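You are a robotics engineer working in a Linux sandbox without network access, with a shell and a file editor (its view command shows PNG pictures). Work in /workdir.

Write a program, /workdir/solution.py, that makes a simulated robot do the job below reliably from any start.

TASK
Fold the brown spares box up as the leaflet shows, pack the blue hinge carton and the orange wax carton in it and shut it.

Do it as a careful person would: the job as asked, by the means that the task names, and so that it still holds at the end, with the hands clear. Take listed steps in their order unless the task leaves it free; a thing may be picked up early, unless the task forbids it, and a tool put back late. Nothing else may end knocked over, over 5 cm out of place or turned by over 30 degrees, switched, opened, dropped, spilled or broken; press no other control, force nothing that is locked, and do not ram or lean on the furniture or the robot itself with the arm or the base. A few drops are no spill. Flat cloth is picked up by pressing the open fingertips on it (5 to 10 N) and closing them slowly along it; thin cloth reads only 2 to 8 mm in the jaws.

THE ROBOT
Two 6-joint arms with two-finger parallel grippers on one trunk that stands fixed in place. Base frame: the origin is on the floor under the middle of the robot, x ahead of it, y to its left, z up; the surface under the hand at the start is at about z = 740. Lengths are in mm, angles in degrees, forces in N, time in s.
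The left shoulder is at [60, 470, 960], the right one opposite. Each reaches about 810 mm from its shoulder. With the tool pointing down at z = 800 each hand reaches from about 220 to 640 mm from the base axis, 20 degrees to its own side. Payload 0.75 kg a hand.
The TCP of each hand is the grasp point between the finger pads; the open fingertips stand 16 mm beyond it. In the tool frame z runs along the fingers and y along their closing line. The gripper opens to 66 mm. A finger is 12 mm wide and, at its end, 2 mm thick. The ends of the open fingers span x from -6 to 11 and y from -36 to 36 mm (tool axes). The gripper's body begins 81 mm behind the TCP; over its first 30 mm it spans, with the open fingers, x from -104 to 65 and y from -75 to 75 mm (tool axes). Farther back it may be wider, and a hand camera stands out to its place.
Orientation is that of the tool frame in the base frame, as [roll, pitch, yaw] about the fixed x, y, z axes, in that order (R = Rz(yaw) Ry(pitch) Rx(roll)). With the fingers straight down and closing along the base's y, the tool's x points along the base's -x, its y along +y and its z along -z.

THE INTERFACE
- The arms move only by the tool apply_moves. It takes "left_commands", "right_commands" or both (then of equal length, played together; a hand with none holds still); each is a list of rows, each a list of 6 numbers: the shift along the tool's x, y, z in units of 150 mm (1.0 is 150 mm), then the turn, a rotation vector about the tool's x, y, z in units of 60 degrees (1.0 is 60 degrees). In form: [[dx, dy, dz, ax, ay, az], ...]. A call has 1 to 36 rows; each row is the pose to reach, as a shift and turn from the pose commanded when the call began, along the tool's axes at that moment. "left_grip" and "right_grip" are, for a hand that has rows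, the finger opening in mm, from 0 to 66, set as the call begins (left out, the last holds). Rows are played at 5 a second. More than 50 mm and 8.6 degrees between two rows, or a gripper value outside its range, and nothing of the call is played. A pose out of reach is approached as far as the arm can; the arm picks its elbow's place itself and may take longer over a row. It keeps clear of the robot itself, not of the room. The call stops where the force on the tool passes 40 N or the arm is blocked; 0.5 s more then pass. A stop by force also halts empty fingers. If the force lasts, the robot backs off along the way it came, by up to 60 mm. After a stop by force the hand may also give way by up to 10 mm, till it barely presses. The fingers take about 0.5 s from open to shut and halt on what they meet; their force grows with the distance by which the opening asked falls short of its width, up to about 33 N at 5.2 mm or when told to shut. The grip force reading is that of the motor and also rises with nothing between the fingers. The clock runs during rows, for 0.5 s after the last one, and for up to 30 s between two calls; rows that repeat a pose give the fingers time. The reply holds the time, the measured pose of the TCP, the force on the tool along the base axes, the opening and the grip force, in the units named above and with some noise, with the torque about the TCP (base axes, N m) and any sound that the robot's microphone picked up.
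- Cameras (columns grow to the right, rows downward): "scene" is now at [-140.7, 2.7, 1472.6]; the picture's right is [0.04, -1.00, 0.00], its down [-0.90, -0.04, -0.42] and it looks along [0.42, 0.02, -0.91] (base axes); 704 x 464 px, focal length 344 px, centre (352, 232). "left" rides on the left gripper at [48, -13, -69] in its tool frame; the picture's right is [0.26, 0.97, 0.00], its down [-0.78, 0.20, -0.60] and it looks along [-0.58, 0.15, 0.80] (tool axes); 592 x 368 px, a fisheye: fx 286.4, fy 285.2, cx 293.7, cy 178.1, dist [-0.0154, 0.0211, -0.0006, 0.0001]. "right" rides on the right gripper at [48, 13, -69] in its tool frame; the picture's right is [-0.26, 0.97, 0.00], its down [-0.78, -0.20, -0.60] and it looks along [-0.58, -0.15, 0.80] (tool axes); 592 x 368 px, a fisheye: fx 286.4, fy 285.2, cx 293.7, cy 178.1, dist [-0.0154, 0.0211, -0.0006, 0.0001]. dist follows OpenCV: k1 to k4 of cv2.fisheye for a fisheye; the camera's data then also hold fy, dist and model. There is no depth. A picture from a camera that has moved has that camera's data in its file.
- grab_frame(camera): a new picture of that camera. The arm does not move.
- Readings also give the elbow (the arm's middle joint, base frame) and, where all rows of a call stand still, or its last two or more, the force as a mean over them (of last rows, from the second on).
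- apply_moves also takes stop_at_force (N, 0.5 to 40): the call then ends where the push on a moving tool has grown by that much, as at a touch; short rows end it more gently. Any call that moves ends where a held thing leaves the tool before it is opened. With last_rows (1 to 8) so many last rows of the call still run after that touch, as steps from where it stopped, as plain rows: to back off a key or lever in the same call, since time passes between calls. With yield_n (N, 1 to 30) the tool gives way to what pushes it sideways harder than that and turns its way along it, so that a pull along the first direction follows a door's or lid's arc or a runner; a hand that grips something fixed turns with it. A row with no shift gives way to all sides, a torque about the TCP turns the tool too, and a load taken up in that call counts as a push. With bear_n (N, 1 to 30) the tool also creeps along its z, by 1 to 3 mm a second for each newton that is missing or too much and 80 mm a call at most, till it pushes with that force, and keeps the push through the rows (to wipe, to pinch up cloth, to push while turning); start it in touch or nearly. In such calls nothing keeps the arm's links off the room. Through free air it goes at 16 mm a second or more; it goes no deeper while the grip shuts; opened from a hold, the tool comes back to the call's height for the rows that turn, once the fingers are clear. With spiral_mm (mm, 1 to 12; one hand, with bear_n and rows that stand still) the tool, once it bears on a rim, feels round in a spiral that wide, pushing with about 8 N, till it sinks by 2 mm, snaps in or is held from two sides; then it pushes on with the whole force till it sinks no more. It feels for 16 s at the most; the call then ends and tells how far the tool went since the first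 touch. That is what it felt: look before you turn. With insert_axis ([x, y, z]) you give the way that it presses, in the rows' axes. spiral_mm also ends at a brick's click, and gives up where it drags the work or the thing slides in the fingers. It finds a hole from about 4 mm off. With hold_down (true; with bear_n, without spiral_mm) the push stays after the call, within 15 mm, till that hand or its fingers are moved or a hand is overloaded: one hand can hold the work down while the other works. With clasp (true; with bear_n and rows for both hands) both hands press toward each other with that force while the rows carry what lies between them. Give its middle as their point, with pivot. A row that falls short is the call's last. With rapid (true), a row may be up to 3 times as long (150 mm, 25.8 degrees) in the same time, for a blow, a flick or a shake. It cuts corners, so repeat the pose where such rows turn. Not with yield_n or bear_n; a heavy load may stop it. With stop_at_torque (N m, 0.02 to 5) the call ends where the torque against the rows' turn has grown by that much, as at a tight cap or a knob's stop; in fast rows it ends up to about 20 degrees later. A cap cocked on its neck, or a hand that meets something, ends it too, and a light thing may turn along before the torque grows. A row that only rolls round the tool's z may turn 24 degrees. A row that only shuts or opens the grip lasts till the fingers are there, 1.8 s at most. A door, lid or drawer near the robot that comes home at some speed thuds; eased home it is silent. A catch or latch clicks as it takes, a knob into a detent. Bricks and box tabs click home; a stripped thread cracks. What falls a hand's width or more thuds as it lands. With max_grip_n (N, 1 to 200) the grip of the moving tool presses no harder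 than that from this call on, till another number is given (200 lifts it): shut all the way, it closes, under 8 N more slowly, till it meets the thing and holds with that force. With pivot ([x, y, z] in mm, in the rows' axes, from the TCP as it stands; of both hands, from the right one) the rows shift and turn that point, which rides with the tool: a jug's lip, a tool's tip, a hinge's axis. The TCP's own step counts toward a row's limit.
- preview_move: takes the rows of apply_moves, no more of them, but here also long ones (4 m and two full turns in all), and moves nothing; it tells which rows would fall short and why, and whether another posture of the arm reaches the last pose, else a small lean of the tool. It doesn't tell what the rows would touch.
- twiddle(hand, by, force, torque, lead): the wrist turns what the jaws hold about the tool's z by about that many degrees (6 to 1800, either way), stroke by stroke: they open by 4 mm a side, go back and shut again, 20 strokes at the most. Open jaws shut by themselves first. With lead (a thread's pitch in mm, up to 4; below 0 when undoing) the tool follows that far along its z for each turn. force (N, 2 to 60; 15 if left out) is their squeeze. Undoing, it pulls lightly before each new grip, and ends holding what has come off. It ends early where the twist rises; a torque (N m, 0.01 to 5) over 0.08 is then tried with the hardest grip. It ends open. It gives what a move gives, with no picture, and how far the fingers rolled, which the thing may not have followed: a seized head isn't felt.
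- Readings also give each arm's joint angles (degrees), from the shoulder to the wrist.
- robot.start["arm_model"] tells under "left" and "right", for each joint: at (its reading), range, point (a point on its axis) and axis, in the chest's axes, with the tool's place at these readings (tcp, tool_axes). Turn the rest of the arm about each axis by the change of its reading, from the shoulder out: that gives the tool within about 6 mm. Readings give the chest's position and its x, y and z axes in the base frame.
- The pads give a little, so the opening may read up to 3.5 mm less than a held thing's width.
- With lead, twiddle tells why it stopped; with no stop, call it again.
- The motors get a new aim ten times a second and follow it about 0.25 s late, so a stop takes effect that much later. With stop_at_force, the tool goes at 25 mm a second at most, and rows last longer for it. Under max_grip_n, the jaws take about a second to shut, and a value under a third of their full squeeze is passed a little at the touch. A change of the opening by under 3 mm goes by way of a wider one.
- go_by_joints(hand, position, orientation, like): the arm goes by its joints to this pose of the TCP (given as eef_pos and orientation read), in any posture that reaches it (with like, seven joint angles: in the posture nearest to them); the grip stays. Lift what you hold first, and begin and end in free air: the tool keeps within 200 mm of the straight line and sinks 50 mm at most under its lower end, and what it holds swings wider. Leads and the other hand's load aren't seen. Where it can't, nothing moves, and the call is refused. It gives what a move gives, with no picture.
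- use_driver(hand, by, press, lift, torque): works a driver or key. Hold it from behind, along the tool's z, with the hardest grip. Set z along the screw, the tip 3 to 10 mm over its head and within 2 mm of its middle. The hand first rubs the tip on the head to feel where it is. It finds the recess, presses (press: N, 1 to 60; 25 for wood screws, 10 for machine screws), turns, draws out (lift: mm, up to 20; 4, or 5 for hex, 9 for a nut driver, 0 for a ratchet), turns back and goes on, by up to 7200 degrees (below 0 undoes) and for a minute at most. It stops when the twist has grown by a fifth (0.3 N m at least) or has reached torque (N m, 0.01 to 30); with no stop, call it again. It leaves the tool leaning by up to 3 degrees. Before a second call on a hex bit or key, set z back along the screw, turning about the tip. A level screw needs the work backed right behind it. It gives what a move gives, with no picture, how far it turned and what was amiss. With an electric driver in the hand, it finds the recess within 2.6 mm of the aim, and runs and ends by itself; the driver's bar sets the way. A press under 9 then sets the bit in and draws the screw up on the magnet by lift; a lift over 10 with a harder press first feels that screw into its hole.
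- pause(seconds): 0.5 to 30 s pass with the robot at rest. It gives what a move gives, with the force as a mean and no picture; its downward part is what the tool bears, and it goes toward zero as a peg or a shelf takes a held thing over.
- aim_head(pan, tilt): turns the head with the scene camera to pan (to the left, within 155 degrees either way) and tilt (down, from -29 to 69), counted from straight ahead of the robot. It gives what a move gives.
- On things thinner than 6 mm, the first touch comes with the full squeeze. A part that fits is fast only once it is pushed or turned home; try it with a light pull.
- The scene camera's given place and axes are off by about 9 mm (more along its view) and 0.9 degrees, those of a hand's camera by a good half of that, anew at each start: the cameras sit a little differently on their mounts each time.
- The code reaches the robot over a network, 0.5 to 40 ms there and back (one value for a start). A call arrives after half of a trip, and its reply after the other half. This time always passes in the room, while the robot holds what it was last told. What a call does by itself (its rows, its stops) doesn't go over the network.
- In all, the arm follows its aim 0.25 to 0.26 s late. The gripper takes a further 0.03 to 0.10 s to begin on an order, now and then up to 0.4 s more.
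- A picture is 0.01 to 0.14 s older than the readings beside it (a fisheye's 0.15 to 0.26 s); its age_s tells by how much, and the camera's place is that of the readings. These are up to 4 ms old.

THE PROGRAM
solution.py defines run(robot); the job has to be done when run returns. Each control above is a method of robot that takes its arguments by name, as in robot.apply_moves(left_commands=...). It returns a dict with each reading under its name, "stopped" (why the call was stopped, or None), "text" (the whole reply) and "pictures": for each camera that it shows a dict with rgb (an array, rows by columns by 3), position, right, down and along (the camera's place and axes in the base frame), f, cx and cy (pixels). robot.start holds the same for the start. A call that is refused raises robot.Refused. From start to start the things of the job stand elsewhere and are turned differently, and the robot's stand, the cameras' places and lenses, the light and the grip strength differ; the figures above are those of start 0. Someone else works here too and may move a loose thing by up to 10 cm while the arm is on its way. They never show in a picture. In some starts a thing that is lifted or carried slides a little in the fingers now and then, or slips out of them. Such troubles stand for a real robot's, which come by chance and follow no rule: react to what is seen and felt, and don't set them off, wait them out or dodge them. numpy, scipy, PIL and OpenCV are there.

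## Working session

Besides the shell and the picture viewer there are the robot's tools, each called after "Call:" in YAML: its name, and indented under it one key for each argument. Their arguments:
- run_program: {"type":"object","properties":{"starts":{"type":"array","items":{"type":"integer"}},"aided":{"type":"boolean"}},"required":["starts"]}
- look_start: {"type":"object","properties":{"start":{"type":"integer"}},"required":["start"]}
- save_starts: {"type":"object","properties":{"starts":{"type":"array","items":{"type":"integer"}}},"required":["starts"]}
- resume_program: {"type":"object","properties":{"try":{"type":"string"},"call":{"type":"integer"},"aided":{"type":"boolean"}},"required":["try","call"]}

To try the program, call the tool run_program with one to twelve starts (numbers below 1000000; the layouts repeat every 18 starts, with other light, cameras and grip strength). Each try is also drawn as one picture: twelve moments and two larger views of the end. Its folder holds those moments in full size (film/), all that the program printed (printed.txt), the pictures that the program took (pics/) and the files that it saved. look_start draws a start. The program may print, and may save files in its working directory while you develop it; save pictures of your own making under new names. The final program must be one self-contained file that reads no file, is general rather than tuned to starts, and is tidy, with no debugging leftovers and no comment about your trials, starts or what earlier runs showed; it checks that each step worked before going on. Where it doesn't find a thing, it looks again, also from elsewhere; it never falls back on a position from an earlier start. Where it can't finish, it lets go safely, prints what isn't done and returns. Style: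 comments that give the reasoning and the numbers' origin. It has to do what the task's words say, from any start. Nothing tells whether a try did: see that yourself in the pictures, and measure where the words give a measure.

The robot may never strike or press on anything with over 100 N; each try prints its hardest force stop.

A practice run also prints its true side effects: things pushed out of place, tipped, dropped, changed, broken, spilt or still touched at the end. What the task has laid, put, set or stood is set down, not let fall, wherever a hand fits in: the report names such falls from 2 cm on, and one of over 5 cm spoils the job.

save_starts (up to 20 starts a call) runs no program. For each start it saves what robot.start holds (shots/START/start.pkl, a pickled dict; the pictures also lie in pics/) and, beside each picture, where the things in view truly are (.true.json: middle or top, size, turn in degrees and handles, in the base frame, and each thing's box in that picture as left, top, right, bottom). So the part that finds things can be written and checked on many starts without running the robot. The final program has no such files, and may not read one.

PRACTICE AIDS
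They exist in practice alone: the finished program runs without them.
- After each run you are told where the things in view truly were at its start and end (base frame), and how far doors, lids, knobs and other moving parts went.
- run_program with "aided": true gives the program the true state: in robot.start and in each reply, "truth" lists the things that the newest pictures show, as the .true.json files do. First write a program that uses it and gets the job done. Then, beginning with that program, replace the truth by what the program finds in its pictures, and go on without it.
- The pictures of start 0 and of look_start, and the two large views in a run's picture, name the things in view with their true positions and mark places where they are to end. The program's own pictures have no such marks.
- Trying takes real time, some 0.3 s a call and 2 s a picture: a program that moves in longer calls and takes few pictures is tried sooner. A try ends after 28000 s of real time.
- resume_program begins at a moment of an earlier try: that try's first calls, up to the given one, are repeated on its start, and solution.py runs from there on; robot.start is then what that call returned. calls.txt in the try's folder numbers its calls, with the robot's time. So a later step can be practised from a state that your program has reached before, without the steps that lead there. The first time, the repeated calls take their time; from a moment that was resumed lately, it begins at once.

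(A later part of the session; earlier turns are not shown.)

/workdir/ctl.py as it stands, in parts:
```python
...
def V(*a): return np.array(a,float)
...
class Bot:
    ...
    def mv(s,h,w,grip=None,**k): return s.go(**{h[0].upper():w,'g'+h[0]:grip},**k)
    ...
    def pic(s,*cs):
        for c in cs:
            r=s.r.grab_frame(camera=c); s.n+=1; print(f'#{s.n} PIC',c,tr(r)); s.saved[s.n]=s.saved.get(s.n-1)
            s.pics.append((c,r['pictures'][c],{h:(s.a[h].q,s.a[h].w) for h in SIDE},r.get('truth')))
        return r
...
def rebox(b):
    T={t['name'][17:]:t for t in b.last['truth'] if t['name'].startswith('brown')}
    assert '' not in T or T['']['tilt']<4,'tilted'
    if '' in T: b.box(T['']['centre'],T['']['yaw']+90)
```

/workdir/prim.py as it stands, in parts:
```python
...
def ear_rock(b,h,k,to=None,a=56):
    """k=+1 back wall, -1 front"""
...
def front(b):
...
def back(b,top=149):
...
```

```bash
cd /workdir && ls && cat ctl.py && cat prim.py && cat e6.py
```

```text
calib.pkl
calib_fit.py
ctl.py
e1.py
e2.py
e3.py
e4.py
e5.py
e6.py
flat.py
kin.py
lg.sh
lib0.py
mk.py
mock.py
model.py
mont.py
pics
plan.py
prim.py
prim_old.py
runs
shots
solution.py
start0
t.py
tab.py
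v
vis0.py
wrap.py
import numpy as np, os, cv2, time, pickle, builtins
from scipy.spatial.transform import Rotation as Rot
np.set_printoptions(precision=1, suppress=True, linewidth=200)
_f=open('log.txt','w')
def print(*a,**k): builtins.print(*a,file=_f,flush=True,**k)
DOWN = np.array([[-1.,0,0],[0,1,0],[0,0,-1]])
def V(*a): return np.array(a,float)
def rot(axis, deg):
    axis = np.array({'x':[1,0,0],'y':[0,1,0],'z':[0,0,1]}[axis] if isinstance(axis,str) else axis, float)
    return Rot.from_rotvec(axis/np.linalg.norm(axis)*np.radians(deg)).as_matrix()
def rpy(o): return Rot.from_euler('xyz', o, degrees=True).as_matrix()
def frame(z, x=None, y=None):
    z=np.array(z,float); z/=np.linalg.norm(z)
    if x is not None:
        x=np.array(x,float); x-=z*(x@z); x/=np.linalg.norm(x); y=np.cross(z,x)
    else:
        y=np.array(y,float); y-=z*(y@z); y/=np.linalg.norm(y); x=np.cross(y,z)
    return np.array([x,y,z]).T
def sd(a): return np.sin(np.radians(a))
def cd(a): return np.cos(np.radians(a))
def tr(r):
    T={t['name']:t for t in r.get('truth',[])}
    o=''
    if 'brown spares box' in T:
        b=T['brown spares box']; o+="box %d,%d,%d y%d t%d "%(*b['centre'],b['yaw']+90,b['tilt'])
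    for n in sorted(T):
        if 'now' in T[n] and abs(T[n]['now'])>1.5: o+=''.join(w[0] for w in n[17:].split())+f"={T[n]['now']:.0f} "
    return o
TIP=V(2,0,16)
CAL={'left':([-1.13,-0.99,0.41,3.26,-0.6,1.05],[0,0.03,0.15,0.7,0,0]),'right':([1.43,0.77,-0.5,-4.78,0.5,-0.92],[0,-0.04,0,-0.71,0.2,0])}
DZ={'left':1.8,'right':-0.6}
KJ=V(1.3,4.2,4,0.95,1.0,0.25)
class Arm:
    def __init__(s,h,r):
        s.h=h; s.off,s.flex=map(np.array,CAL[h]); s.bias=np.zeros(6); s.read(r); s.sync(); s.grip=None
    def read(s,r):
        h=s.h; s.raw=np.array(r[h+'_eef_pos'],float),rpy(r[h+'_orientation']); q=jq(r,h); q2=ik(h,*s.raw,q)
        s.q=(q+q2)/2 if q2 is not None and np.abs(q-q2).max()<0.6 else q
        s.pose=fk(h,s.q+s.dq(s.q)); s.pose[0][2]-=DZ[h]; s.F=np.array(r[h+'_ft_force']); s.w=r[h+'_grip_width']
    def sync(s): s.cmd=s.raw; s.qd=s.q.copy(); s.goal=s.pose; s.s=np.zeros(6); s.push=np.zeros(3)
    def dq(s,q): return s.off+s.flex*grav(s.h,q)
    def aim(s,p,R,F,tip):
        q=ik(s.h,p+V(0,0,DZ[s.h]),R,s.qd)
        if q is None: raise ValueError(f'{s.h} cannot reach {p}')
        q=q-s.dq(q); s.s=np.clip(s.s+(q-s.qd)/0.12,-1,1); s.qd=q; s.goal=(p,R); s.push=F
        g=grav(s.h,q); P,Rq,ax,pts=fk(s.h,q,True); P=P+Rq@tip
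        c=q+s.bias-V(0,.132,.118,.75,.4,0)*g+s.s*V(.16,0.1*abs(g[1]),.4,.2,.22,.15)+np.cross(ax,(P-pts)/1000)@F/KJ
        return fk(s.h,c)
class Bot:
    def __init__(s,robot):
        s.r=robot; s.last=robot.start; s.a={h:Arm(h,robot.start) for h in SIDE}; s.tip={h:TIP for h in SIDE}; s.box()
    def box(s,C=None,yaw=None):
        if C is None:
            T={t['name']:t for t in s.last['truth']}['brown spares box']; C=T['centre']; yaw=T['yaw']+90
        s.C=V(C[0],C[1],740); s.B=rot('z',yaw)
    def now(s,h,goal=False):
        p,R=s.a[h].goal if goal else s.a[h].pose
        return s.B.T@(p+R@s.tip[h]-s.C),s.B.T@R
    def path(s,h,ways,step):
        p,R=s.now(h,True); F=s.B.T@s.a[h].push; o=[]
        for w in ways:
            p2=p if w[0] is None else np.array(w[0],float); R2=w[1] if len(w)>1 and w[1] is not None else R; F2=np.array(w[2],float) if len(w)>2 else np.zeros(3)
            rv=Rot.from_matrix(R.T@R2).as_rotvec(); n=max(1,int(np.ceil(max(np.linalg.norm(p2-p)/step,np.degrees(np.linalg.norm(rv))/6.5))))
            for t in np.arange(1,n+1)/n:
                Rt=s.B@R@Rot.from_rotvec(rv*t).as_matrix(); o.append((s.C+s.B@(p+(p2-p)*t)-Rt@s.tip[h],Rt,s.B@(F+(F2-F)*t)))
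            p,R,F=p2,R2,F2
        return o
    def go(s,L=None,R=None,gl=None,gr=None,step=30,tag='',**kw):
        P={h:s.path(h,w if isinstance(w,list) else [w],step) for h,w in (('left',L),('right',R)) if w is not None}
        G={'left':gl,'right':gr}
        for h in SIDE:
            if G[h] is not None and h not in P: P[h]=[(*s.a[h].goal,s.a[h].push)]
        return s.play(P,G,tag,**kw)
    ang={}
    def play(s,P,G={},tag='',ang={},**kw):
        s.ang={**s.ang,**ang}; MOCK=type(s.r).__name__=='Mock'
        if MOCK: s.r.set(s.ang,s.C,s.B)
        n=max(map(len,P.values())); C={h:[s.a[h].aim(*p[min(i,len(p)-1)],s.tip[h]) for i in range(n)] for h,p in P.items()}
        rows=[]; prev={h:s.a[h].cmd for h in P}
        for i in range(n):
            rv={h:Rot.from_matrix(prev[h][1].T@C[h][i][1]).as_rotvec() for h in P}
            m=int(np.ceil(max(max(np.linalg.norm(C[h][i][0]-prev[h][0])/49,np.degrees(np.linalg.norm(rv[h]))/8.4,.1) for h in P)))
            rows+=[{h:(prev[h][0]+(C[h][i][0]-prev[h][0])*t,prev[h][1]@Rot.from_rotvec(rv[h]*t).as_matrix()) for h in P} for t in np.arange(1,m+1)/m]; prev=rows[-1]
        for i in range(0,len(rows),20):
            args=dict(kw)
            for h in P:
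                p0,R0=s.a[h].cmd
                args[h+'_commands']=[[float(v) for v in np.r_[R0.T@(w[h][0]-p0)/150,np.degrees(Rot.from_matrix(R0.T@w[h][1]).as_rotvec())/60]] for w in rows[i:i+20]]
                if G.get(h) is not None and i==0: args[h+'_grip']=float(G[h])
                s.a[h].cmd=rows[i:i+20][-1][h]
            s.last=s.r.apply_moves(**args); s.n+=1
            for h in SIDE: s.a[h].read(s.last)
            for k in s.last:
                if not k.startswith(('left_','right_','left joints','right joints','chest','head','stop')) and k not in ('stopped','text','t','truth','pictures'): print('   NOTE',k,s.last[k]); assert 'reach' not in k
            if s.last['stopped']:
                print('STOP',s.last['stopped'][:80])
                for h in P: s.a[h].sync()
                break
        if tag is not None:
            print(f'#{s.n} {tag}',*[f"{h[0].upper()} {s.now(h)[0]} e{s.now(h)[0]-s.now(h,True)[0]} F{(s.B.T@s.a[h].F).round().astype(int)} w{s.a[h].w:.1f}" for h in P],tr(s.last))
        if MOCK:
            o=clear(s.ang,{h:(*s.now(h,True),s.tip[h],s.a[h].w) for h in SIDE},s.C[0],B=s.B)
            if o or os.environ.get('Q'): builtins.print(f'#{s.n} {tag}',*[h[0]+str(s.a[h].qd.round().astype(int).tolist()) for h in P],*o,sep=' | ')
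        s.saved[s.n]=pickle.dumps(({h:vars(s.a[h]) for h in SIDE},s.tip,s.C,s.B,s.ang))
        return s.last
    n=0; saved={}
    def mv(s,h,w,grip=None,**k): return s.go(**{h[0].upper():w,'g'+h[0]:grip},**k)
    def jt(s,h,w,grip=None,flip=False,tag=None):
        a=s.a[h]; R=s.B@w[1]; p=s.C+s.B@np.array(w[0],float)-R@s.tip[h]; q=ik(h,p,R)
        if flip: q=(q*[1,1,1,1,-1,1]+[0,0,0,180,0,180]+180)%360-180
        if q[4]*a.qd[4]>0 and min(abs(q[4]),abs(a.qd[4]))>15: return s.joint(**{h[0].upper():w,'g'+h[0]:grip},flip=flip,tag=tag)
        a.qd=q-a.dq(q)-np.sign(q-a.qd); pc,Rc=a.aim(p,R,np.zeros(3),s.tip[h]); a.cmd=pc,Rc
        s.last=s.r.go_by_joints(hand=h,position=pc.tolist(),orientation=Rot.from_matrix(Rc).as_euler('xyz',degrees=True).tolist(),like=np.insert(a.qd,2,0).tolist()); s.n+=1
        a.read(s.last); print(f'#{s.n} byjoints',a.q-a.qd,s.last['stopped'])
        if grip is not None and abs(grip-a.w)>2: s.mv(h,w,grip,tag=tag)
    def wait(s,t): s.last=s.r.pause(seconds=t); s.n+=1; s.saved[s.n]=s.saved.get(s.n-1); print(f'#{s.n} wait',tr(s.last))
    def joint(s,L=None,R=None,gl=None,gr=None,tag=None,flip=False,**k):
        P={}
        for h,w in (('left',L),('right',R)):
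            if w is None: continue
            a=s.a[h]; Rw=s.B@w[1]; q0=a.qd+a.dq(a.qd); q1=ik(h,s.C+s.B@np.array(w[0],float)-Rw@s.tip[h],Rw)
            if flip: q1=(q1*[1,1,1,1,-1,1]+[0,0,0,180,0,180]+180)%360-180
            n=int(np.ceil(np.abs((q1-q0)*[2,2,1.5,1,1,1]).max()/6+.01)); P[h]=[(*fk(h,q0+(q1-q0)*t),np.zeros(3)) for t in np.arange(1,n+1)/n]
        return s.play(P,{'left':gl,'right':gr},tag,**k)
    def absolute(s,h,p,R):
        a=s.a[h]; s.last=s.r.go_by_joints(hand=h,position=[float(v) for v in p],orientation=[float(v) for v in Rot.from_matrix(R).as_euler('xyz',degrees=True)]); s.n+=1
        a.read(s.last); a.sync(); a.cmd=(np.array(p,float),R); print('abs',h,a.raw[0]-p,ik(h,*a.cmd,a.q)-a.q,s.last['stopped'],s.last['t'])
    def trim(s,h,n=1):
        a=s.a[h]
        for i in range(n):
            e=a.qd-a.q; big=abs(e)>0.1; a.bias=a.bias+np.clip(e,-.4,.4)*(big&(e*a.s>0)); a.s=np.where(big,np.sign(e),a.s); s.play({h:[(*a.goal,a.push)]},tag='trim')
    def pic(s,*cs):
        for c in cs:
            r=s.r.grab_frame(camera=c); s.n+=1; print(f'#{s.n} PIC',c,tr(r)); s.saved[s.n]=s.saved.get(s.n-1)
            s.pics.append((c,r['pictures'][c],{h:(s.a[h].q,s.a[h].w) for h in SIDE},r.get('truth')))
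        return r
    pics=[]
    def head(s,pan,tilt): s.r.aim_head(pan=pan,tilt=tilt); s.n+=1; s.saved[s.n]=s.saved.get(s.n-1)
def angs(b): return {''.join(w[0] for w in t['name'][17:].split()):t['now'] for t in b.last.get('truth',[]) if 'now' in t}
def rebox(b):
    T={t['name'][17:]:t for t in b.last['truth'] if t['name'].startswith('brown')}
    assert '' not in T or T['']['tilt']<4,'tilted'
    if '' in T: b.box(T['']['centre'],T['']['yaw']+90)
UP=V(0,0,1); ZC=3; OTHER={'left':'right','right':'left'}
def arc(a,c,d=12): return np.linspace(a,c,int(abs(c-a)/d)+2)[1:]
def begin(b):
    b.head(0,55)
    b.absolute('left',V(350,330,950),DOWN); b.absolute('right',V(350,-300,950),DOWN)
    b.pic('scene')
def press(b,h,p,R,F=14,w=66,flip=False,high=70):
    b.tip[h]=V(7.5 if R[2,0]<-.1 else -3.3 if R[2,0]>.1 else 2,0,16); p=V(*p,ZC)
    b.jt(h,(p+UP*high,R),w,flip)
    b.mv(h,[(p+UP*12,),(p+UP*4,),(p,),(None,None,-UP*F)],tag='press')
def lift(b,h,d=80,grip=None,**k): b.mv(h,(b.now(h,True)[0]+UP*d,),grip,**k)
def upright(b,h,p,d,lean=0):
    """fingers down, closing along d: of the two wrist rolls the one nearer the middle"""
    n=np.cross(d,UP); n=n*np.sign(n@b.B.T@(b.C+b.B@p-V(60,470*SIDE[h],0)))
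    Rs=[frame(-UP*cd(lean)+n*sd(lean),y=d*k) for k in (1,-1)]
    return min(Rs,key=lambda R:abs(ik(h,b.C+b.B@p,b.B@R)[5]))
def crank(b,h,name,hinge,d,L,a,N=14,G=12,R0=None):
    ax=np.cross(d,UP); F=-UP*N; P=V(*hinge,ZC)+d*(L+4-66.3)
    R0=upright(b,h,P,d) if R0 is None else R0; sg=np.sign(R0[:,1]@d); R=lambda t:rot(ax,t)@R0
    X=7.5 if R0[2,0]<0 else -3.3; b.tip[h]=V(X,-sg*33.3,16); b.jt(h,(P+UP*50,R(-2.6)),66)
    b.mv(h,[(P+UP*12,),(P+UP*4,),(P,),(None,None,F)],tag='down')
    b.tip[h]=V(X,-sg*31,16); b.mv(h,[(P,None,F)]*4,52,max_grip_n=G,tag='pinch')
    b.mv(h,(P,R(a),F),tag='rock',ang={name:a})
    b.tip[h]=V(X,-sg*33.3,16); b.mv(h,[(P,None,-UP*4)]*2+[(P+UP*4,R(a/2)),(P+UP*50,R(0))],66,tag='off',ang={name:a/2-6})
def carry(b,h,name,to,yaw):
    T={t['name']:t for t in b.last['truth']}[name]; keep=b.C,b.B; b.box((0,0),0); b.tip[h]=V(2,0,16)
    across=lambda y:V(-sd(y),cd(y),0); p=V(*T['centre'][:2],4); q=V(*to,4.5)
    b.jt(h,(p+UP*60,upright(b,h,p,across(T['yaw']))),66); b.mv(h,(p,),tag=None); b.mv(h,None,30,max_grip_n=20,tag='carton')
    lift(b,h,45,tag=None); b.jt(h,(q+UP*45,upright(b,h,q,across(yaw)))); b.mv(h,(q,),tag=None); b.mv(h,None,66,tag=None); lift(b,h,100,tag=None); b.C,b.B=keep
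def ear_rock(b,h,k,to=None,a=56):
    """k=+1 back wall, -1 front"""
    s=SIDE[h]; name='bw' if k>0 else 'fw'
    crank(b,h,h[0]+name[0]+'e',(88*k,105*s),V(0,s,0),63,30,R0=upright(b,h,V(90*k,105*s,0),V(0,s,0),15 if k>0 else -8)); rebox(b)
    assert angs(b).get(h[0]+name[0]+'e',20)>6
    d=V(k,0,0); ax=np.cross(d,UP); P=V(96.7*k,136*s,5.3); R0=upright(b,h,P,d); H=V(66.5*k,136*s,1.5)
    at=lambda t:(H+rot(ax,t)@(P-H+V(0,-2*s,7)),rot(ax,t)@rot('x',6*s)@R0)
    b.tip[h]=V(2,0,16); b.jt(h,(P+UP*45,R0),66)
    b.mv(h,[(P+UP*10,),(P,)],tag='at ear'); b.mv(h,None,44,max_grip_n=200,tag='ear'); assert b.a[h].w>50 or b.a[h].w==44
    b.box(*to); b.mv(h,(P+UP*2,R0),step=20,tag='drag'); press(b,'left',(12,65),aim(-105,52),w=0,F=17)
    b.mv(h,[at(0)]+[at(t) for t in arc(0,a)]+[at(a)]*6,tag='rock',ang={name:a})
    b.mv(h,[at(t) for t in arc(a,22)],tag='relax',ang={name:21})
    b.mv(h,None,66,tag=None); p,R=b.now(h,True); b.mv(h,[(p-R[:,2]*10,),(p-R[:,2]*60,)],tag='off'); rebox(b)
def front(b):
    h='right'; R=aim(90,62); v=-50; t=angs(b)['fw']; b.tip[h]=V(2,33.3,16)
    def at(t,F=1):
        n=V(sd(t),0,cd(t))
        if t<=90: return (V(-66.5-62.5*cd(t)-1.5,v,np.interp(t,[22,55,90],[6,36,42])),None,V(4,0,2*cd(t))*F)
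        r=np.interp(t,[90,130],[41,54]); return (V(-66.5-r*cd(t),v,1.5+r*sd(t))-1.5*n,None,n*5*F)
    b.jt(h,(V(-128,v,70),R),66); b.mv(h,(V(-128,v,6),),tag='hook')
    for a in (50,90,110,130,160):
        b.mv(h,[at(x) for x in arc(t,a)],tag=f'fw {a}',ang={'fw':a,'rfe':0}); t=a
    b.wait(3)
    b.mv(h,[at(x,0) for x in arc(t,90,20)]+[(V(-100,v,40),),(V(-100,v-30,90),)],tag='free',ang={'fw':90}); rebox(b)
def back(b,top=149):
    h='right'; b.tip[h]=V(2,0,16)
    def at(t,v=120,F=0):
        e=np.interp(t,[22,150],[20,-16]); al=np.interp(t,[22,90,150],[22,-10,-20])
        return (on({'bw':t,'rlw':e},'rlw',208,-v),rot('y',90-t)@rot('z',-e)@rot('x',al)@aim(90,0,180),F*(V(-sd(t),0,0)*2-UP*np.interp(t,[22,90],[0,3])))
    b.go((V(12,75,60),),(V(60,-250,130),),tag=None); press(b,'left',(15,200),aim(-100,50),w=0,F=17,high=50)
    R=rot('y',85)@rot('z',-24)@rot('x',22)@aim(90,0,180); t=32
    b.jt(h,(V(185,-200,90),R),66); b.mv(h,[(V(185,-185,56),),(V(196,-120,56),)],tag='fork'); b.mv(h,at(t),tag=None); b.mv(h,None,0,max_grip_n=15,tag='clamp',ang={'rlw':18,'bw':t})
    for a in (56,90,110,130,top):
        b.mv(h,[at(x,F=1) for x in arc(t,a)],tag=f'bw {a}',ang={'bw':a,'rlw':np.interp(a,[22,150],[20,-16]),'rbe':0}); t=a
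    b.pic('scene'); b.wait(6)
    b.mv(h,[at(x,F=(x-85)/65) for x in arc(t,85)],tag='85',ang={'bw':85,'rlw':0})
    b.mv(h,None,66); b.mv(h,at(85,200),tag='free'); rebox(b)
def ear(b,h,k,a=145):
    """closed fingers sweep the ear round its upright hinge"""
    s=SIDE[h]; name=h[0]+('b' if k>0 else 'f')+'e'; b.tip[h]=V(2,0,16); R=aim(-80*s,58); hinge=V(66.5*k,105*s,0)
    def at(t,r=45,off=3): return (hinge+V(-k*sd(t),s*cd(t),0)*r+V(k*cd(t),s*sd(t),0)*off+UP*38,)
    b.jt(h,(at(0,45,16)[0]+UP*50,R),0); b.mv(h,at(0,45,16),tag='ear0')
    for t0,t in ((0,50),(50,100),(100,a)): b.mv(h,[at(x) for x in arc(t0,t)],tag=f'ear {t}',ang={name:t})
    b.mv(h,[at(x) for x in arc(a,50,25)]+[(at(50)[0]+UP*50,)],tag='ear off',ang={name:68}); rebox(b)
FLIP=True
def main(b):
    if not STATE:
        begin(b); rebox(b)
        carry(b,'left','blue hinge carton',(400,450),0); carry(b,'right','orange wax carton',(520,-290),90)
    rebox(b)
    ear_rock(b,'right',1,((315,25),20)); b.mv('left',(V(30,110,50),),tag=None)
    ear_rock(b,'right',-1,((348,20),14),50)
    front(b); back(b); b.pic('scene')
```

```bash
cd /workdir && cat model.py && cat plan.py && cat mk.py && cat wrap.py && cat mock.py && cat lg.sh && cat mont.py
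```

```text
def _rect(u0,u1,v0,v1): return [(u0,v0),(u1,v0),(u1,v1),(u0,v1)]
def _sym(p): return p+[(u,-v) for u,v in p[::-1]]
PAN={'base':(None,(0,0),(1,0),_rect(-66.5,66.5,-108.3,108.3)),
 'fw':('base',(-66.5,0),(-1,0),_rect(-129,-66.5,-105,105)),
 'bw':('base',(66.5,0),(1,0),_rect(66.5,129.8,-105,105)),
 'l':('bw',(129.8,0),(1,0),_rect(129.8,259,-97.6,97.6)),
 'tf':('l',(259,0),(1,0),_sym([(259,94),(292,94),(308,87),(315,70)]))}
for _k,_s in (('l',1),('r',-1)):
    _m=lambda p,f=1:[(u*f,v*_s) for u,v in p]
    _ear=[(69,105),(70,164),(74,168),(111,168),(123.5,143),(126.5,105)]
    PAN[_k+'fe']=('fw',(0,105*_s),(0,_s),_m(_ear,-1)); PAN[_k+'be']=('bw',(0,105*_s),(0,_s),_m(_ear))
    PAN[_k+'ow']=('base',(0,108.3*_s),(0,_s),_m(_rect(-66.5,66.5,108.3,171.3)))
    PAN[_k+'wt']=(_k+'ow',(0,171.3*_s),(0,_s),_m(_rect(-63,63,171.3,178.1)))
    PAN[_k+'iw']=(_k+'wt',(0,178.1*_s),(0,_s),_m([(-63,178.1),(63,178.1),(60,239.7),(-60,239.7)]))
    PAN[_k+'lw']=('l',(0,97.6*_s),(0,_s),_m([(130,97.6),(134,112),(147,127),(168,142),(190,152),(233,152),(251,97.6)]))
def place(ang):
    T={}
    for n,(par,h,d,poly) in PAN.items():
        if par is None: T[n]=(np.eye(3),np.zeros(3)); continue
        R=rot([d[1],-d[0],0],ang.get(n,0)); c=V(*h,1.5); R0,t0=T[par]; T[n]=(R0@R,R0@(c-R@c)+t0)
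    return T
def on(ang,n,u,v,w=0): R,t=place(ang)[n]; return R@V(u,v,1.5+w)+t
def _boxpts(x,y,z,d=8):
    g=[np.linspace(a,b,int(abs(b-a)/d)+2) for a,b in (x,y,z)]; P=np.stack(np.meshgrid(*g),-1).reshape(-1,3)
    return P[np.isin(P[:,0],x)|np.isin(P[:,1],y)|np.isin(P[:,2],z)]
def hand(w,h):
    o={}
    for s,n in ((1,'f+'),(-1,'f-')):
        P=[]
        for d in list(np.arange(0,75,2.))+[80,88,96]:
            xs=np.linspace(-3.3-d*.335,7.5+d*.305,9) if d<76 else np.linspace(-19,21,9)
            P+=[(x,s*(w/2+y),16-d) for x in xs for y in np.linspace(min(d*.11,10),min(1.8+d*.44,28),4)]
        o[n]=np.array(P)
    o['rail']=_boxpts((-30,30),(-76,76),(-112,-80)); o['cam']=_boxpts((30,72),(-13*SIDE[h]-12,-13*SIDE[h]+12),(-101,-69))
    o['d405']=np.r_[_boxpts((-118,-59),(-21,21),(-150,-99)),_boxpts((-60,22),(-25,25),(-145,-112))]
    o['wrist']=_boxpts((-25,25),(-35,35),(-230,-140))
    return o
def pdist(P,T,poly):
    Q=(P-T[1])@T[0]-[0,0,1.5]; A=np.array(poly,float); B=np.roll(A,-1,0); D=B-A; E=Q[:,None,:2]-A
    t=np.clip((E*D).sum(-1)/(D*D).sum(-1),0,1); d=np.linalg.norm(E-t[...,None]*D,axis=-1).min(1)
    c=D[:,0]*E[...,1]-D[:,1]*E[...,0]; d[(c>0).all(1)|(c<0).all(1)]=0
    return np.hypot(d,Q[:,2])-1.5
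def clear(ang,hands,cx=None,lim=8,B=np.eye(3)):
    """hands: {h:(tip point,R,tip,w)} in box frame; lists what is nearer than lim"""
    from scipy.spatial import cKDTree
    T=place(ang); o=[]; W={}
    for h,(p,R,tip,w) in hands.items():
        W[h]={n:(P-tip)@R.T+p for n,P in hand(w,h).items()}
        for n,P in W[h].items():
            far=np.linalg.norm(P-p,axis=1)>14
            for k in PAN:
                d=pdist(P[far],T[k],PAN[k][3]); i=d.argmin()
                if d[i]<(-1.3 if n[0]=='f' else lim): o.append(f'{h[0]}.{n}-{k} {d[i]:.0f}'+(f'@{np.linalg.norm(P[far][i]-p):.0f}' if n[0]=='f' else ''))
            if P[far,2].min()<(0 if n[0]=='f' else lim): o.append(f'{h[0]}.{n}-table {P[:,2].min():.0f}')
            if cx:
                d=np.hypot(np.maximum(P@B[0]+cx-176,0),np.maximum(abs(P[:,2]-72)-23,0)).min()
                if d<15: o.append(f'{h[0]}.{n}-chest {d:.0f}')
    if len(W)==2:
        d=min((cKDTree(A).query(B)[0].min(),a,b) for a,A in W['left'].items() for b,B in W['right'].items())
        if d[0]<35: o.append(f'HANDS {d[0]:.0f} {d[1]} {d[2]}')
    return o
def aim(az,el,roll=0):
    """tool pointing along azimuth az (0=+u, 90=+v), el below the horizontal; roll 0 = camera mount on top"""
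    return rot('z',az)@rot('y',el)@TOOL@rot('z',roll)
import os; os.makedirs('/tmp/mock',exist_ok=True); os.chdir('/tmp/mock')
for f in ('ctl','kin','model'): exec(open(f'/workdir/{f}.py').read())
print=builtins.print
def chk(tag,ang,hands,C=(310,0),yaw=0):
    o=''
    for h,(p,R,tip,w) in hands.items():
        B=rot('z',yaw); q=ik(h,V(*C,740)+B@(p-R@tip),B@R); o+=f' {h[0]}{None if q is None else q.round().astype(int).tolist()}'
    print(tag,o,*clear(ang,hands,C[0],B=rot('z',yaw)),sep=' | ')
# usage: mk.py exp.py [run call]  -> solution.py for an experiment (optionally resumed), then mock it
import sys,glob,pickle,os
st=None
if len(sys.argv)>2:
    n=int(sys.argv[3]); st=(n,pickle.load(open(glob.glob(f'runs/{sys.argv[2]}*')[0]+'/saved.pkl','rb'))[n])
open('solution.py','w').write(open('ctl.py').read()+open('kin.py').read()+open('model.py').read()+open('prim.py').read()+open(sys.argv[1]).read()+f'STATE={st!r}\n'+open('wrap.py').read())
os.system('python3 mock.py')
def run(robot):
    import traceback,builtins
    b=Bot(robot)
    if STATE:
        b.n=STATE[0]; A,b.tip,b.C,b.B,b.ang=pickle.loads(STATE[1])
        for h in A:
            vars(b.a[h]).update(A[h])
            if type(robot).__name__=='Mock': robot.c[h]=A[h]['cmd']; robot.q[h]=A[h]['q']; robot.st[h+'_grip_width']=A[h]['w']; robot.set(b.ang,b.C,b.B); b.last=robot.st
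    try: main(b)
    except Exception: builtins.print(traceback.format_exc()[-160:])
    pickle.dump(b.saved,open('saved.pkl','wb')); pickle.dump(b.pics,open('pics.pkl','wb'))
"""Kinematic stand-in for the robot: catches typos, row limits and reach before a real try."""
import sys,os,pickle,json,runpy,numpy as np
from scipy.spatial.transform import Rotation as Rot
exec(open('/workdir/kin.py').read())
class Mock:
    class Refused(Exception): pass
    def __init__(s,n):
        s.start=pickle.load(open(f'/workdir/shots/{n}/start.pkl','rb'))
        s.start['truth']=json.load(open(f'/workdir/shots/{n}/pics/000_scene.true.json'))['things']
        s.start['truth']+=[{'name':'brown spares box '+' '.join(n),'now':0} for n in 'fw l tf rlw'.split()]
        for t in s.start['truth']:
            if 'now' in t: t['now']=float(os.environ.get('ANG',40))
        s.st=dict(s.start); s.n=0; s.pics=0
        s.c={h:(np.array(s.st[h+'_eef_pos']),Rot.from_euler('xyz',s.st[h+'_orientation'],degrees=True).as_matrix()) for h in SIDE}
        s.q={h:jq(s.st,h) for h in SIDE}
    def set(s,ang,C,B):
        s.start['truth']=s.st['truth']=[t for t in s.start['truth'] if 'carton' in t['name']]+[{'name':'brown spares box','centre':list(C),'yaw':np.degrees(np.arctan2(B[1,0],B[0,0]))-90,'tilt':0}]+[{'name':'brown spares box '+' '.join(n),'now':ang.get(n,0)} for n in 'fw bw l tf'.split()+[a+c for a in 'lr' for c in 'fe be ow wt iw lw'.split()]]
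    def apply_moves(s,**k):
        s.n+=1; s.st=dict(s.st)
        for h in SIDE:
            rows=k.get(h+'_commands')
            if rows is None: continue
            json.dumps(k); assert 1<=len(rows)<=36
            p0,R0=s.c[h]; warn=None
            for r in rows:
                assert len(r)==6
                p=p0+R0@np.array(r[:3])*150; R=R0@Rot.from_rotvec(np.radians(60)*np.array(r[3:])).as_matrix()
                assert np.linalg.norm(p-s.c[h][0])<=50 and np.degrees(Rot.from_matrix(R@s.c[h][1].T).magnitude())<=8.6,(h,s.n)
                s.c[h]=p,R; q=ik(h,p,R,s.q[h])
                if q is None or q[2]<12: warn=f'reach {p.round()}'
                else:
                    if q[1]>70 or q[2]>178 or q[4]>126 or q[4]<-105 or abs(q[3])>175 or abs(q[5])>175: warn=f'limit {q.round()}'
                    if np.abs(q-s.q[h]).max()>25: warn=f'jump {s.q[h].round()} {q.round()}'
                    s.q[h]=q
            if warn: print('MOCK call',s.n,h,warn)
            s.st[h+'_eef_pos']=list(p); s.st[h+'_orientation']=list(Rot.from_matrix(R).as_euler('xyz',degrees=True))
            s.st[h+'_joint angles']=[round(float(x),1) for x in np.insert(s.q[h],2,0)]
            if h+'_grip' in k: s.st[h+'_grip_width']=k[h+'_grip']
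        s.st['t']+=0.5+0.2*len(k.get('left_commands') or k['right_commands'])
        return s.st
    def go_by_joints(s,hand,position,orientation,like=None):
        s.c[hand]=np.array(position),Rot.from_euler('xyz',orientation,degrees=True).as_matrix(); s.q[hand]=ik(hand,*s.c[hand],None if like is None else np.delete(like,2))
        return s.apply_moves(**{hand+'_commands':[[0]*6]})
    def grab_frame(s,camera): s.n+=1; s.pics+=1; return {'pictures':{camera:s.start['pictures'][camera]},'truth':s.start['truth']}
    def aim_head(s,pan,tilt): s.n+=1; return s.st
    def pause(s,seconds): s.n+=1; return s.st
    def preview_move(s,**k): return {'text':''}
if __name__=='__main__':
    m=Mock(int(sys.argv[1]) if len(sys.argv)>1 else 3); os.makedirs('/tmp/mock',exist_ok=True); os.chdir('/tmp/mock')
    runpy.run_path('/workdir/solution.py')['run'](m); print('mock ok',m.n,'calls',m.pics,'pics',round(m.st['t']),'s')
tail -n +${2:-1} runs/$1*/log.txt | sed 's/  */ /g; s/\[ /[/g'; date
import sys,cv2,glob,numpy as np
# usage: mont.py run scale cols [from to]
run=glob.glob(f'runs/{sys.argv[1]}*')[0]; sc=float(sys.argv[2]); cols=int(sys.argv[3])
fs=sorted(f for f in glob.glob(run+'/pics/*.png') if '/000_' not in f)
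if len(sys.argv)>4: fs=eval('fs['+sys.argv[4]+']') if ':' in sys.argv[4] else [fs[int(i)] for i in sys.argv[4].split(',')]
ims=[]
for f in fs:
    im=cv2.imread(f)
    if 'scene' in f: im=cv2.resize(im[130:314,204:500],(592,368),interpolation=cv2.INTER_CUBIC)
    else: im=im[::-1,::-1]
    im=(255*(im/255)**0.8).astype('uint8')
    im=cv2.resize(im,None,fx=sc,fy=sc,interpolation=cv2.INTER_CUBIC if sc>1 else cv2.INTER_AREA)
    cv2.putText(im,f.split('/')[-1][:-4],(3,14),0,0.5,(0,255,255),1); ims.append(im)
while len(ims)%cols: ims.append(0*ims[0])
cv2.imwrite('v/a.png',np.vstack([np.hstack(ims[i:i+cols]) for i in range(0,len(ims),cols)]))
```

```bash
cd /workdir && sh lg.sh 030 && cat kin.py && ls runs/030* && cat runs/030*/calls.txt | tail -30
```

```text
#23 down R [86.1 -104.5 3.2] e[-1.9 1.2 0.2] F[0 0 21] w66.0 box 304,30,742 y-3 t0 
#24 pinch R [86.2 -105.6 3.2] e[-1.8 0.1 0.2] F[-7 -7 20] w62.9 box 304,30,742 y-3 t0 
#25 rock R [86.8 -105.7 3.6] e[-1.2 -0. 0.6] F[-8 -13 24] w60.2 box 304,30,742 y-3 t0 rbe=33 
#26 off R [88.4 -105.6 53. ] e[0.4 0.1 -0. ] F[8 11 -5] w66.0 box 304,30,741 y-3 t0 rbe=10 
#28 at ear R [96.8 -134.4 3.9] e[0.1 1.6 -1.4] F[-1 0 3] w66.0 box 304,30,741 y-3 t0 rbe=10 
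#29 ear R [97.2 -134.7 3.5] e[0.5 1.3 -1.8] F[1 1 5] w54.7 box 304,30,742 y-3 t0 rbe=10 
#30 drag R [94.7 -135.1 5. ] e[-2. 0.9 -2.3] F[-16 -7 3] w54.7 box 314,25,742 y19 t0 rbe=10 
#32 press L [11.1 63.6 3.9] e[-0.9 -1.4 0.9] F[-2 8 27] w0.0 box 315,25,741 y19 t0 rbe=12 
#33 rock R [73. -134.8 29.7] e[-1.4 -0.8 -2.9] F[2 1 4] w54.7 box 313,23,741 y18 t0 bw=56 rbe=15 
#34 relax R [89.5 -135.9 18.5] e[-0.9 -1.9 -4.3] F[-11 -7 0] w54.7 box 314,24,742 y19 t0 bw=21 rbe=15 
#36 off R [66.8 -126. 75.9] e[-1.3 1.7 -2.2] F[12 8 -5] w66.0 box 314,24,741 y19 t0 bw=21 rbe=12 
#39 down R [-87.9 -106.9 2.6] e[0.1 -1.2 -0.4] F[-1 -1 19] w65.8 box 311,33,742 y18 t0 bw=20 
#40 pinch R [-88.1 -104.2 2.5] e[-0.1 1.5 -0.5] F[-4 -2 18] w54.0 box 311,32,742 y18 t0 bw=20 
#41 rock R [-88.4 -103.7 0.2] e[-0.4 2. -2.8] F[-6 -5 18] w51.4 box 311,32,742 y18 t0 bw=20 
#42 off R [-87.3 -107.8 51.6] e[0.7 -2.1 -1.4] F[11 7 -5] w66.0 box 311,33,742 y18 t0 bw=20 
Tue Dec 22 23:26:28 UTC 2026
SIDE={'left':1,'right':-1}
def _rx(a): c,s=np.cos(a),np.sin(a); return np.array([[1,0,0],[0,c,-s],[0,s,c]])
def _ry(a): c,s=np.cos(a),np.sin(a); return np.array([[c,0,s],[0,1,0],[-s,0,c]])
def _rz(a): c,s=np.cos(a),np.sin(a); return np.array([[c,-s,0],[s,c,0],[0,0,1]])
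TOOL=np.array([[0,0,1.],[0,1,0],[-1,0,0]])
def fk(h,q,full=False):
    s=SIDE[h]; a=np.radians(q)
    p0=np.array([60.,470*s,960]); R0=_rz(-s*a[0]); R1=R0@_ry(a[1])
    p1=p0+R1@[60,0,300]; R2=R1@_ry(a[2]-np.pi/2)
    p2=p1+R2@[300,0,0]; R3=R2@_rx(-s*a[3]); R4=R3@_ry(a[4]); R5=R4@_rx(-s*a[5])
    p=p2+R4@[199.8,0,0]
    if full:
        ax=np.array([[0,0,-s],R0[:,1],R0[:,1],-s*R2[:,0],R3[:,1],-s*R4[:,0]]); pts=np.array([p0,p0,p1,p2,p2,p2])
        return p,R5@TOOL,ax,pts
    return p,R5@TOOL
def ik(h,p,R,near=None):
    s=SIDE[h]; w=p-199.8*R[:,2]-[60,470*s,960]
    yaw=np.arctan2(w[1],w[0]); r=np.hypot(w[0],w[1]); d=np.hypot(r,w[2]); L=np.hypot(60,300)
    if d>L+300: return None
    el=np.arctan2(w[2],r); up=el+np.arccos((L*L+d*d-9e4)/(2*L*d)); fore=el-np.arccos((9e4+d*d-L*L)/(600*d))
    q2=np.pi/2-up-np.arctan2(60,300); q3=np.pi/2-fore-q2
    M=(_rz(yaw)@_ry(-fore)).T@R@TOOL.T
    b=np.arccos(np.clip(M[0,0],-1,1)); a=np.arctan2(M[1,0],-M[2,0]); c=np.arctan2(M[0,1],M[0,2])
    sols=[np.degrees([-s*yaw,q2,q3,-s*a,b,-s*c]),np.degrees([-s*yaw,q2,q3,-s*a+np.pi,-b,-s*c+np.pi])]
    sols=[(x+180)%360-180 for x in sols]
    return sols[0] if near is None else min(sols,key=lambda x:np.abs(x-near).sum())
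def jq(r,h): return np.delete(np.array(r[h+'_joint angles'],float),2)
def grav(h,q):
    p,R,ax,pts=fk(h,q,True)
    ms=[(0.8,pts[1]+0.7*(pts[2]-pts[1]),1),(0.85,pts[2]+0.6*(pts[3]-pts[2]),2),(0.9,pts[3]+0.45*(p-pts[3]),4)]
    return np.array([sum(m*np.cross((c-pts[j])/1000,[0,0,-9.81])@ax[j] for m,c,k in ms if k>=j) for j in range(6)])
calls.txt
film
film.png
log.txt
pics.pkl
printed.txt
saved.pkl
solution.py
13 17.7 s apply_moves
14 18.6 s apply_moves
15 20.2 s apply_moves
16 21.1 s apply_moves
17 23.2 s apply_moves
18 24.2 s apply_moves
19 25.1 s apply_moves
20 26.4 s apply_moves
21 30.9 s apply_moves
22 32.1 s apply_moves
23 33.6 s apply_moves
24 34.9 s apply_moves
25 36.8 s apply_moves
26 38.9 s apply_moves
27 43.0 s apply_moves
28 44.1 s apply_moves
29 45.1 s apply_moves
30 46.4 s apply_moves
31 50.5 s apply_moves
32 52.1 s apply_moves
33 56.0 s apply_moves
34 57.7 s apply_moves
35 58.7 s apply_moves
36 59.8 s apply_moves
37 61.1 s apply_moves
38 64.1 s apply_moves
39 65.6 s apply_moves
40 66.9 s apply_moves
41 68.7 s apply_moves
42 70.8 s apply_moves
```

View /workdir/start0/pics/000_scene.png

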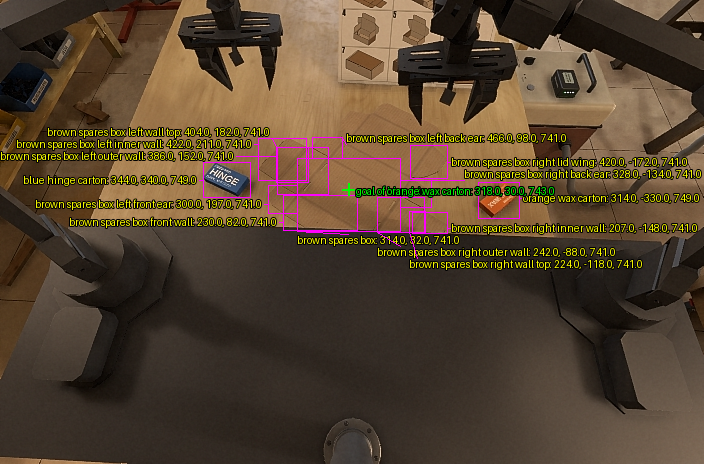

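```bash
cd /workdir && ls runs | tail -3 && cat > e6.py <<'E'
def main(b):
    rebox(b)
    b.mv('left',[(None,),(V(12,65,12),),(V(12,65,50),),(V(30,110,60),)],tag='holder off'); rebox(b)
    ear_rock(b,'right',-1,((348,20),14),50)
    front(b); b.mv('left',[(None,),(V(12,65,12),),(V(12,65,50),)],tag='holder off'); rebox(b); back(b); b.pic('scene')
E
python3 mk.py e6.py 030 36
```

```text
028_start3
029_start3
030_start3
#39 down | r[52, 33, 105, 14, 47, 28] | r.f--table -0
#40 pinch | r[52, 33, 105, 14, 47, 28] | r.f--rfe -1@58
#44 at ear | r[57, 30, 110, 5, 40, -51] | r.rail-chest 14
#45 ear | r[57, 30, 110, 5, 40, -51] | r.f+-rfe -1@23 | r.f--rfe -1@23 | r.rail-chest 14
#46 drag | r[55, 31, 108, 5, 41, -47] | r.f+-rfe -1@23 | r.f--rfe -1@23
#47 None | l[43, 25, 111, 59, 32, -101] | r.f+-rfe -1@23 | r.f--rfe -1@23
#48 press | l[43, 36, 111, 76, 29, -121] | r.f+-rfe -1@23 | r.f--rfe -1@23
#52 off | r[49, 40, 76, 13, 85, -56] | HANDS 35 d405 d405
#59 fw 160 | r[44, 43, 85, 41, 42, -82] | HANDS 32 d405 d405
#69 None | r[23, 61, 75, 117, 63, 96] | r.f+-rlw -1@35 | r.d405-riw 2 | r.d405-table 5
#70 clamp | r[23, 61, 75, 117, 63, 96] | r.d405-riw 2 | r.d405-table 5
#78 85 | r[21, 47, 88, 96, 77, 52] | r.f+-rlw -1@15
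mock ok 45 calls 2 pics 69 s
```

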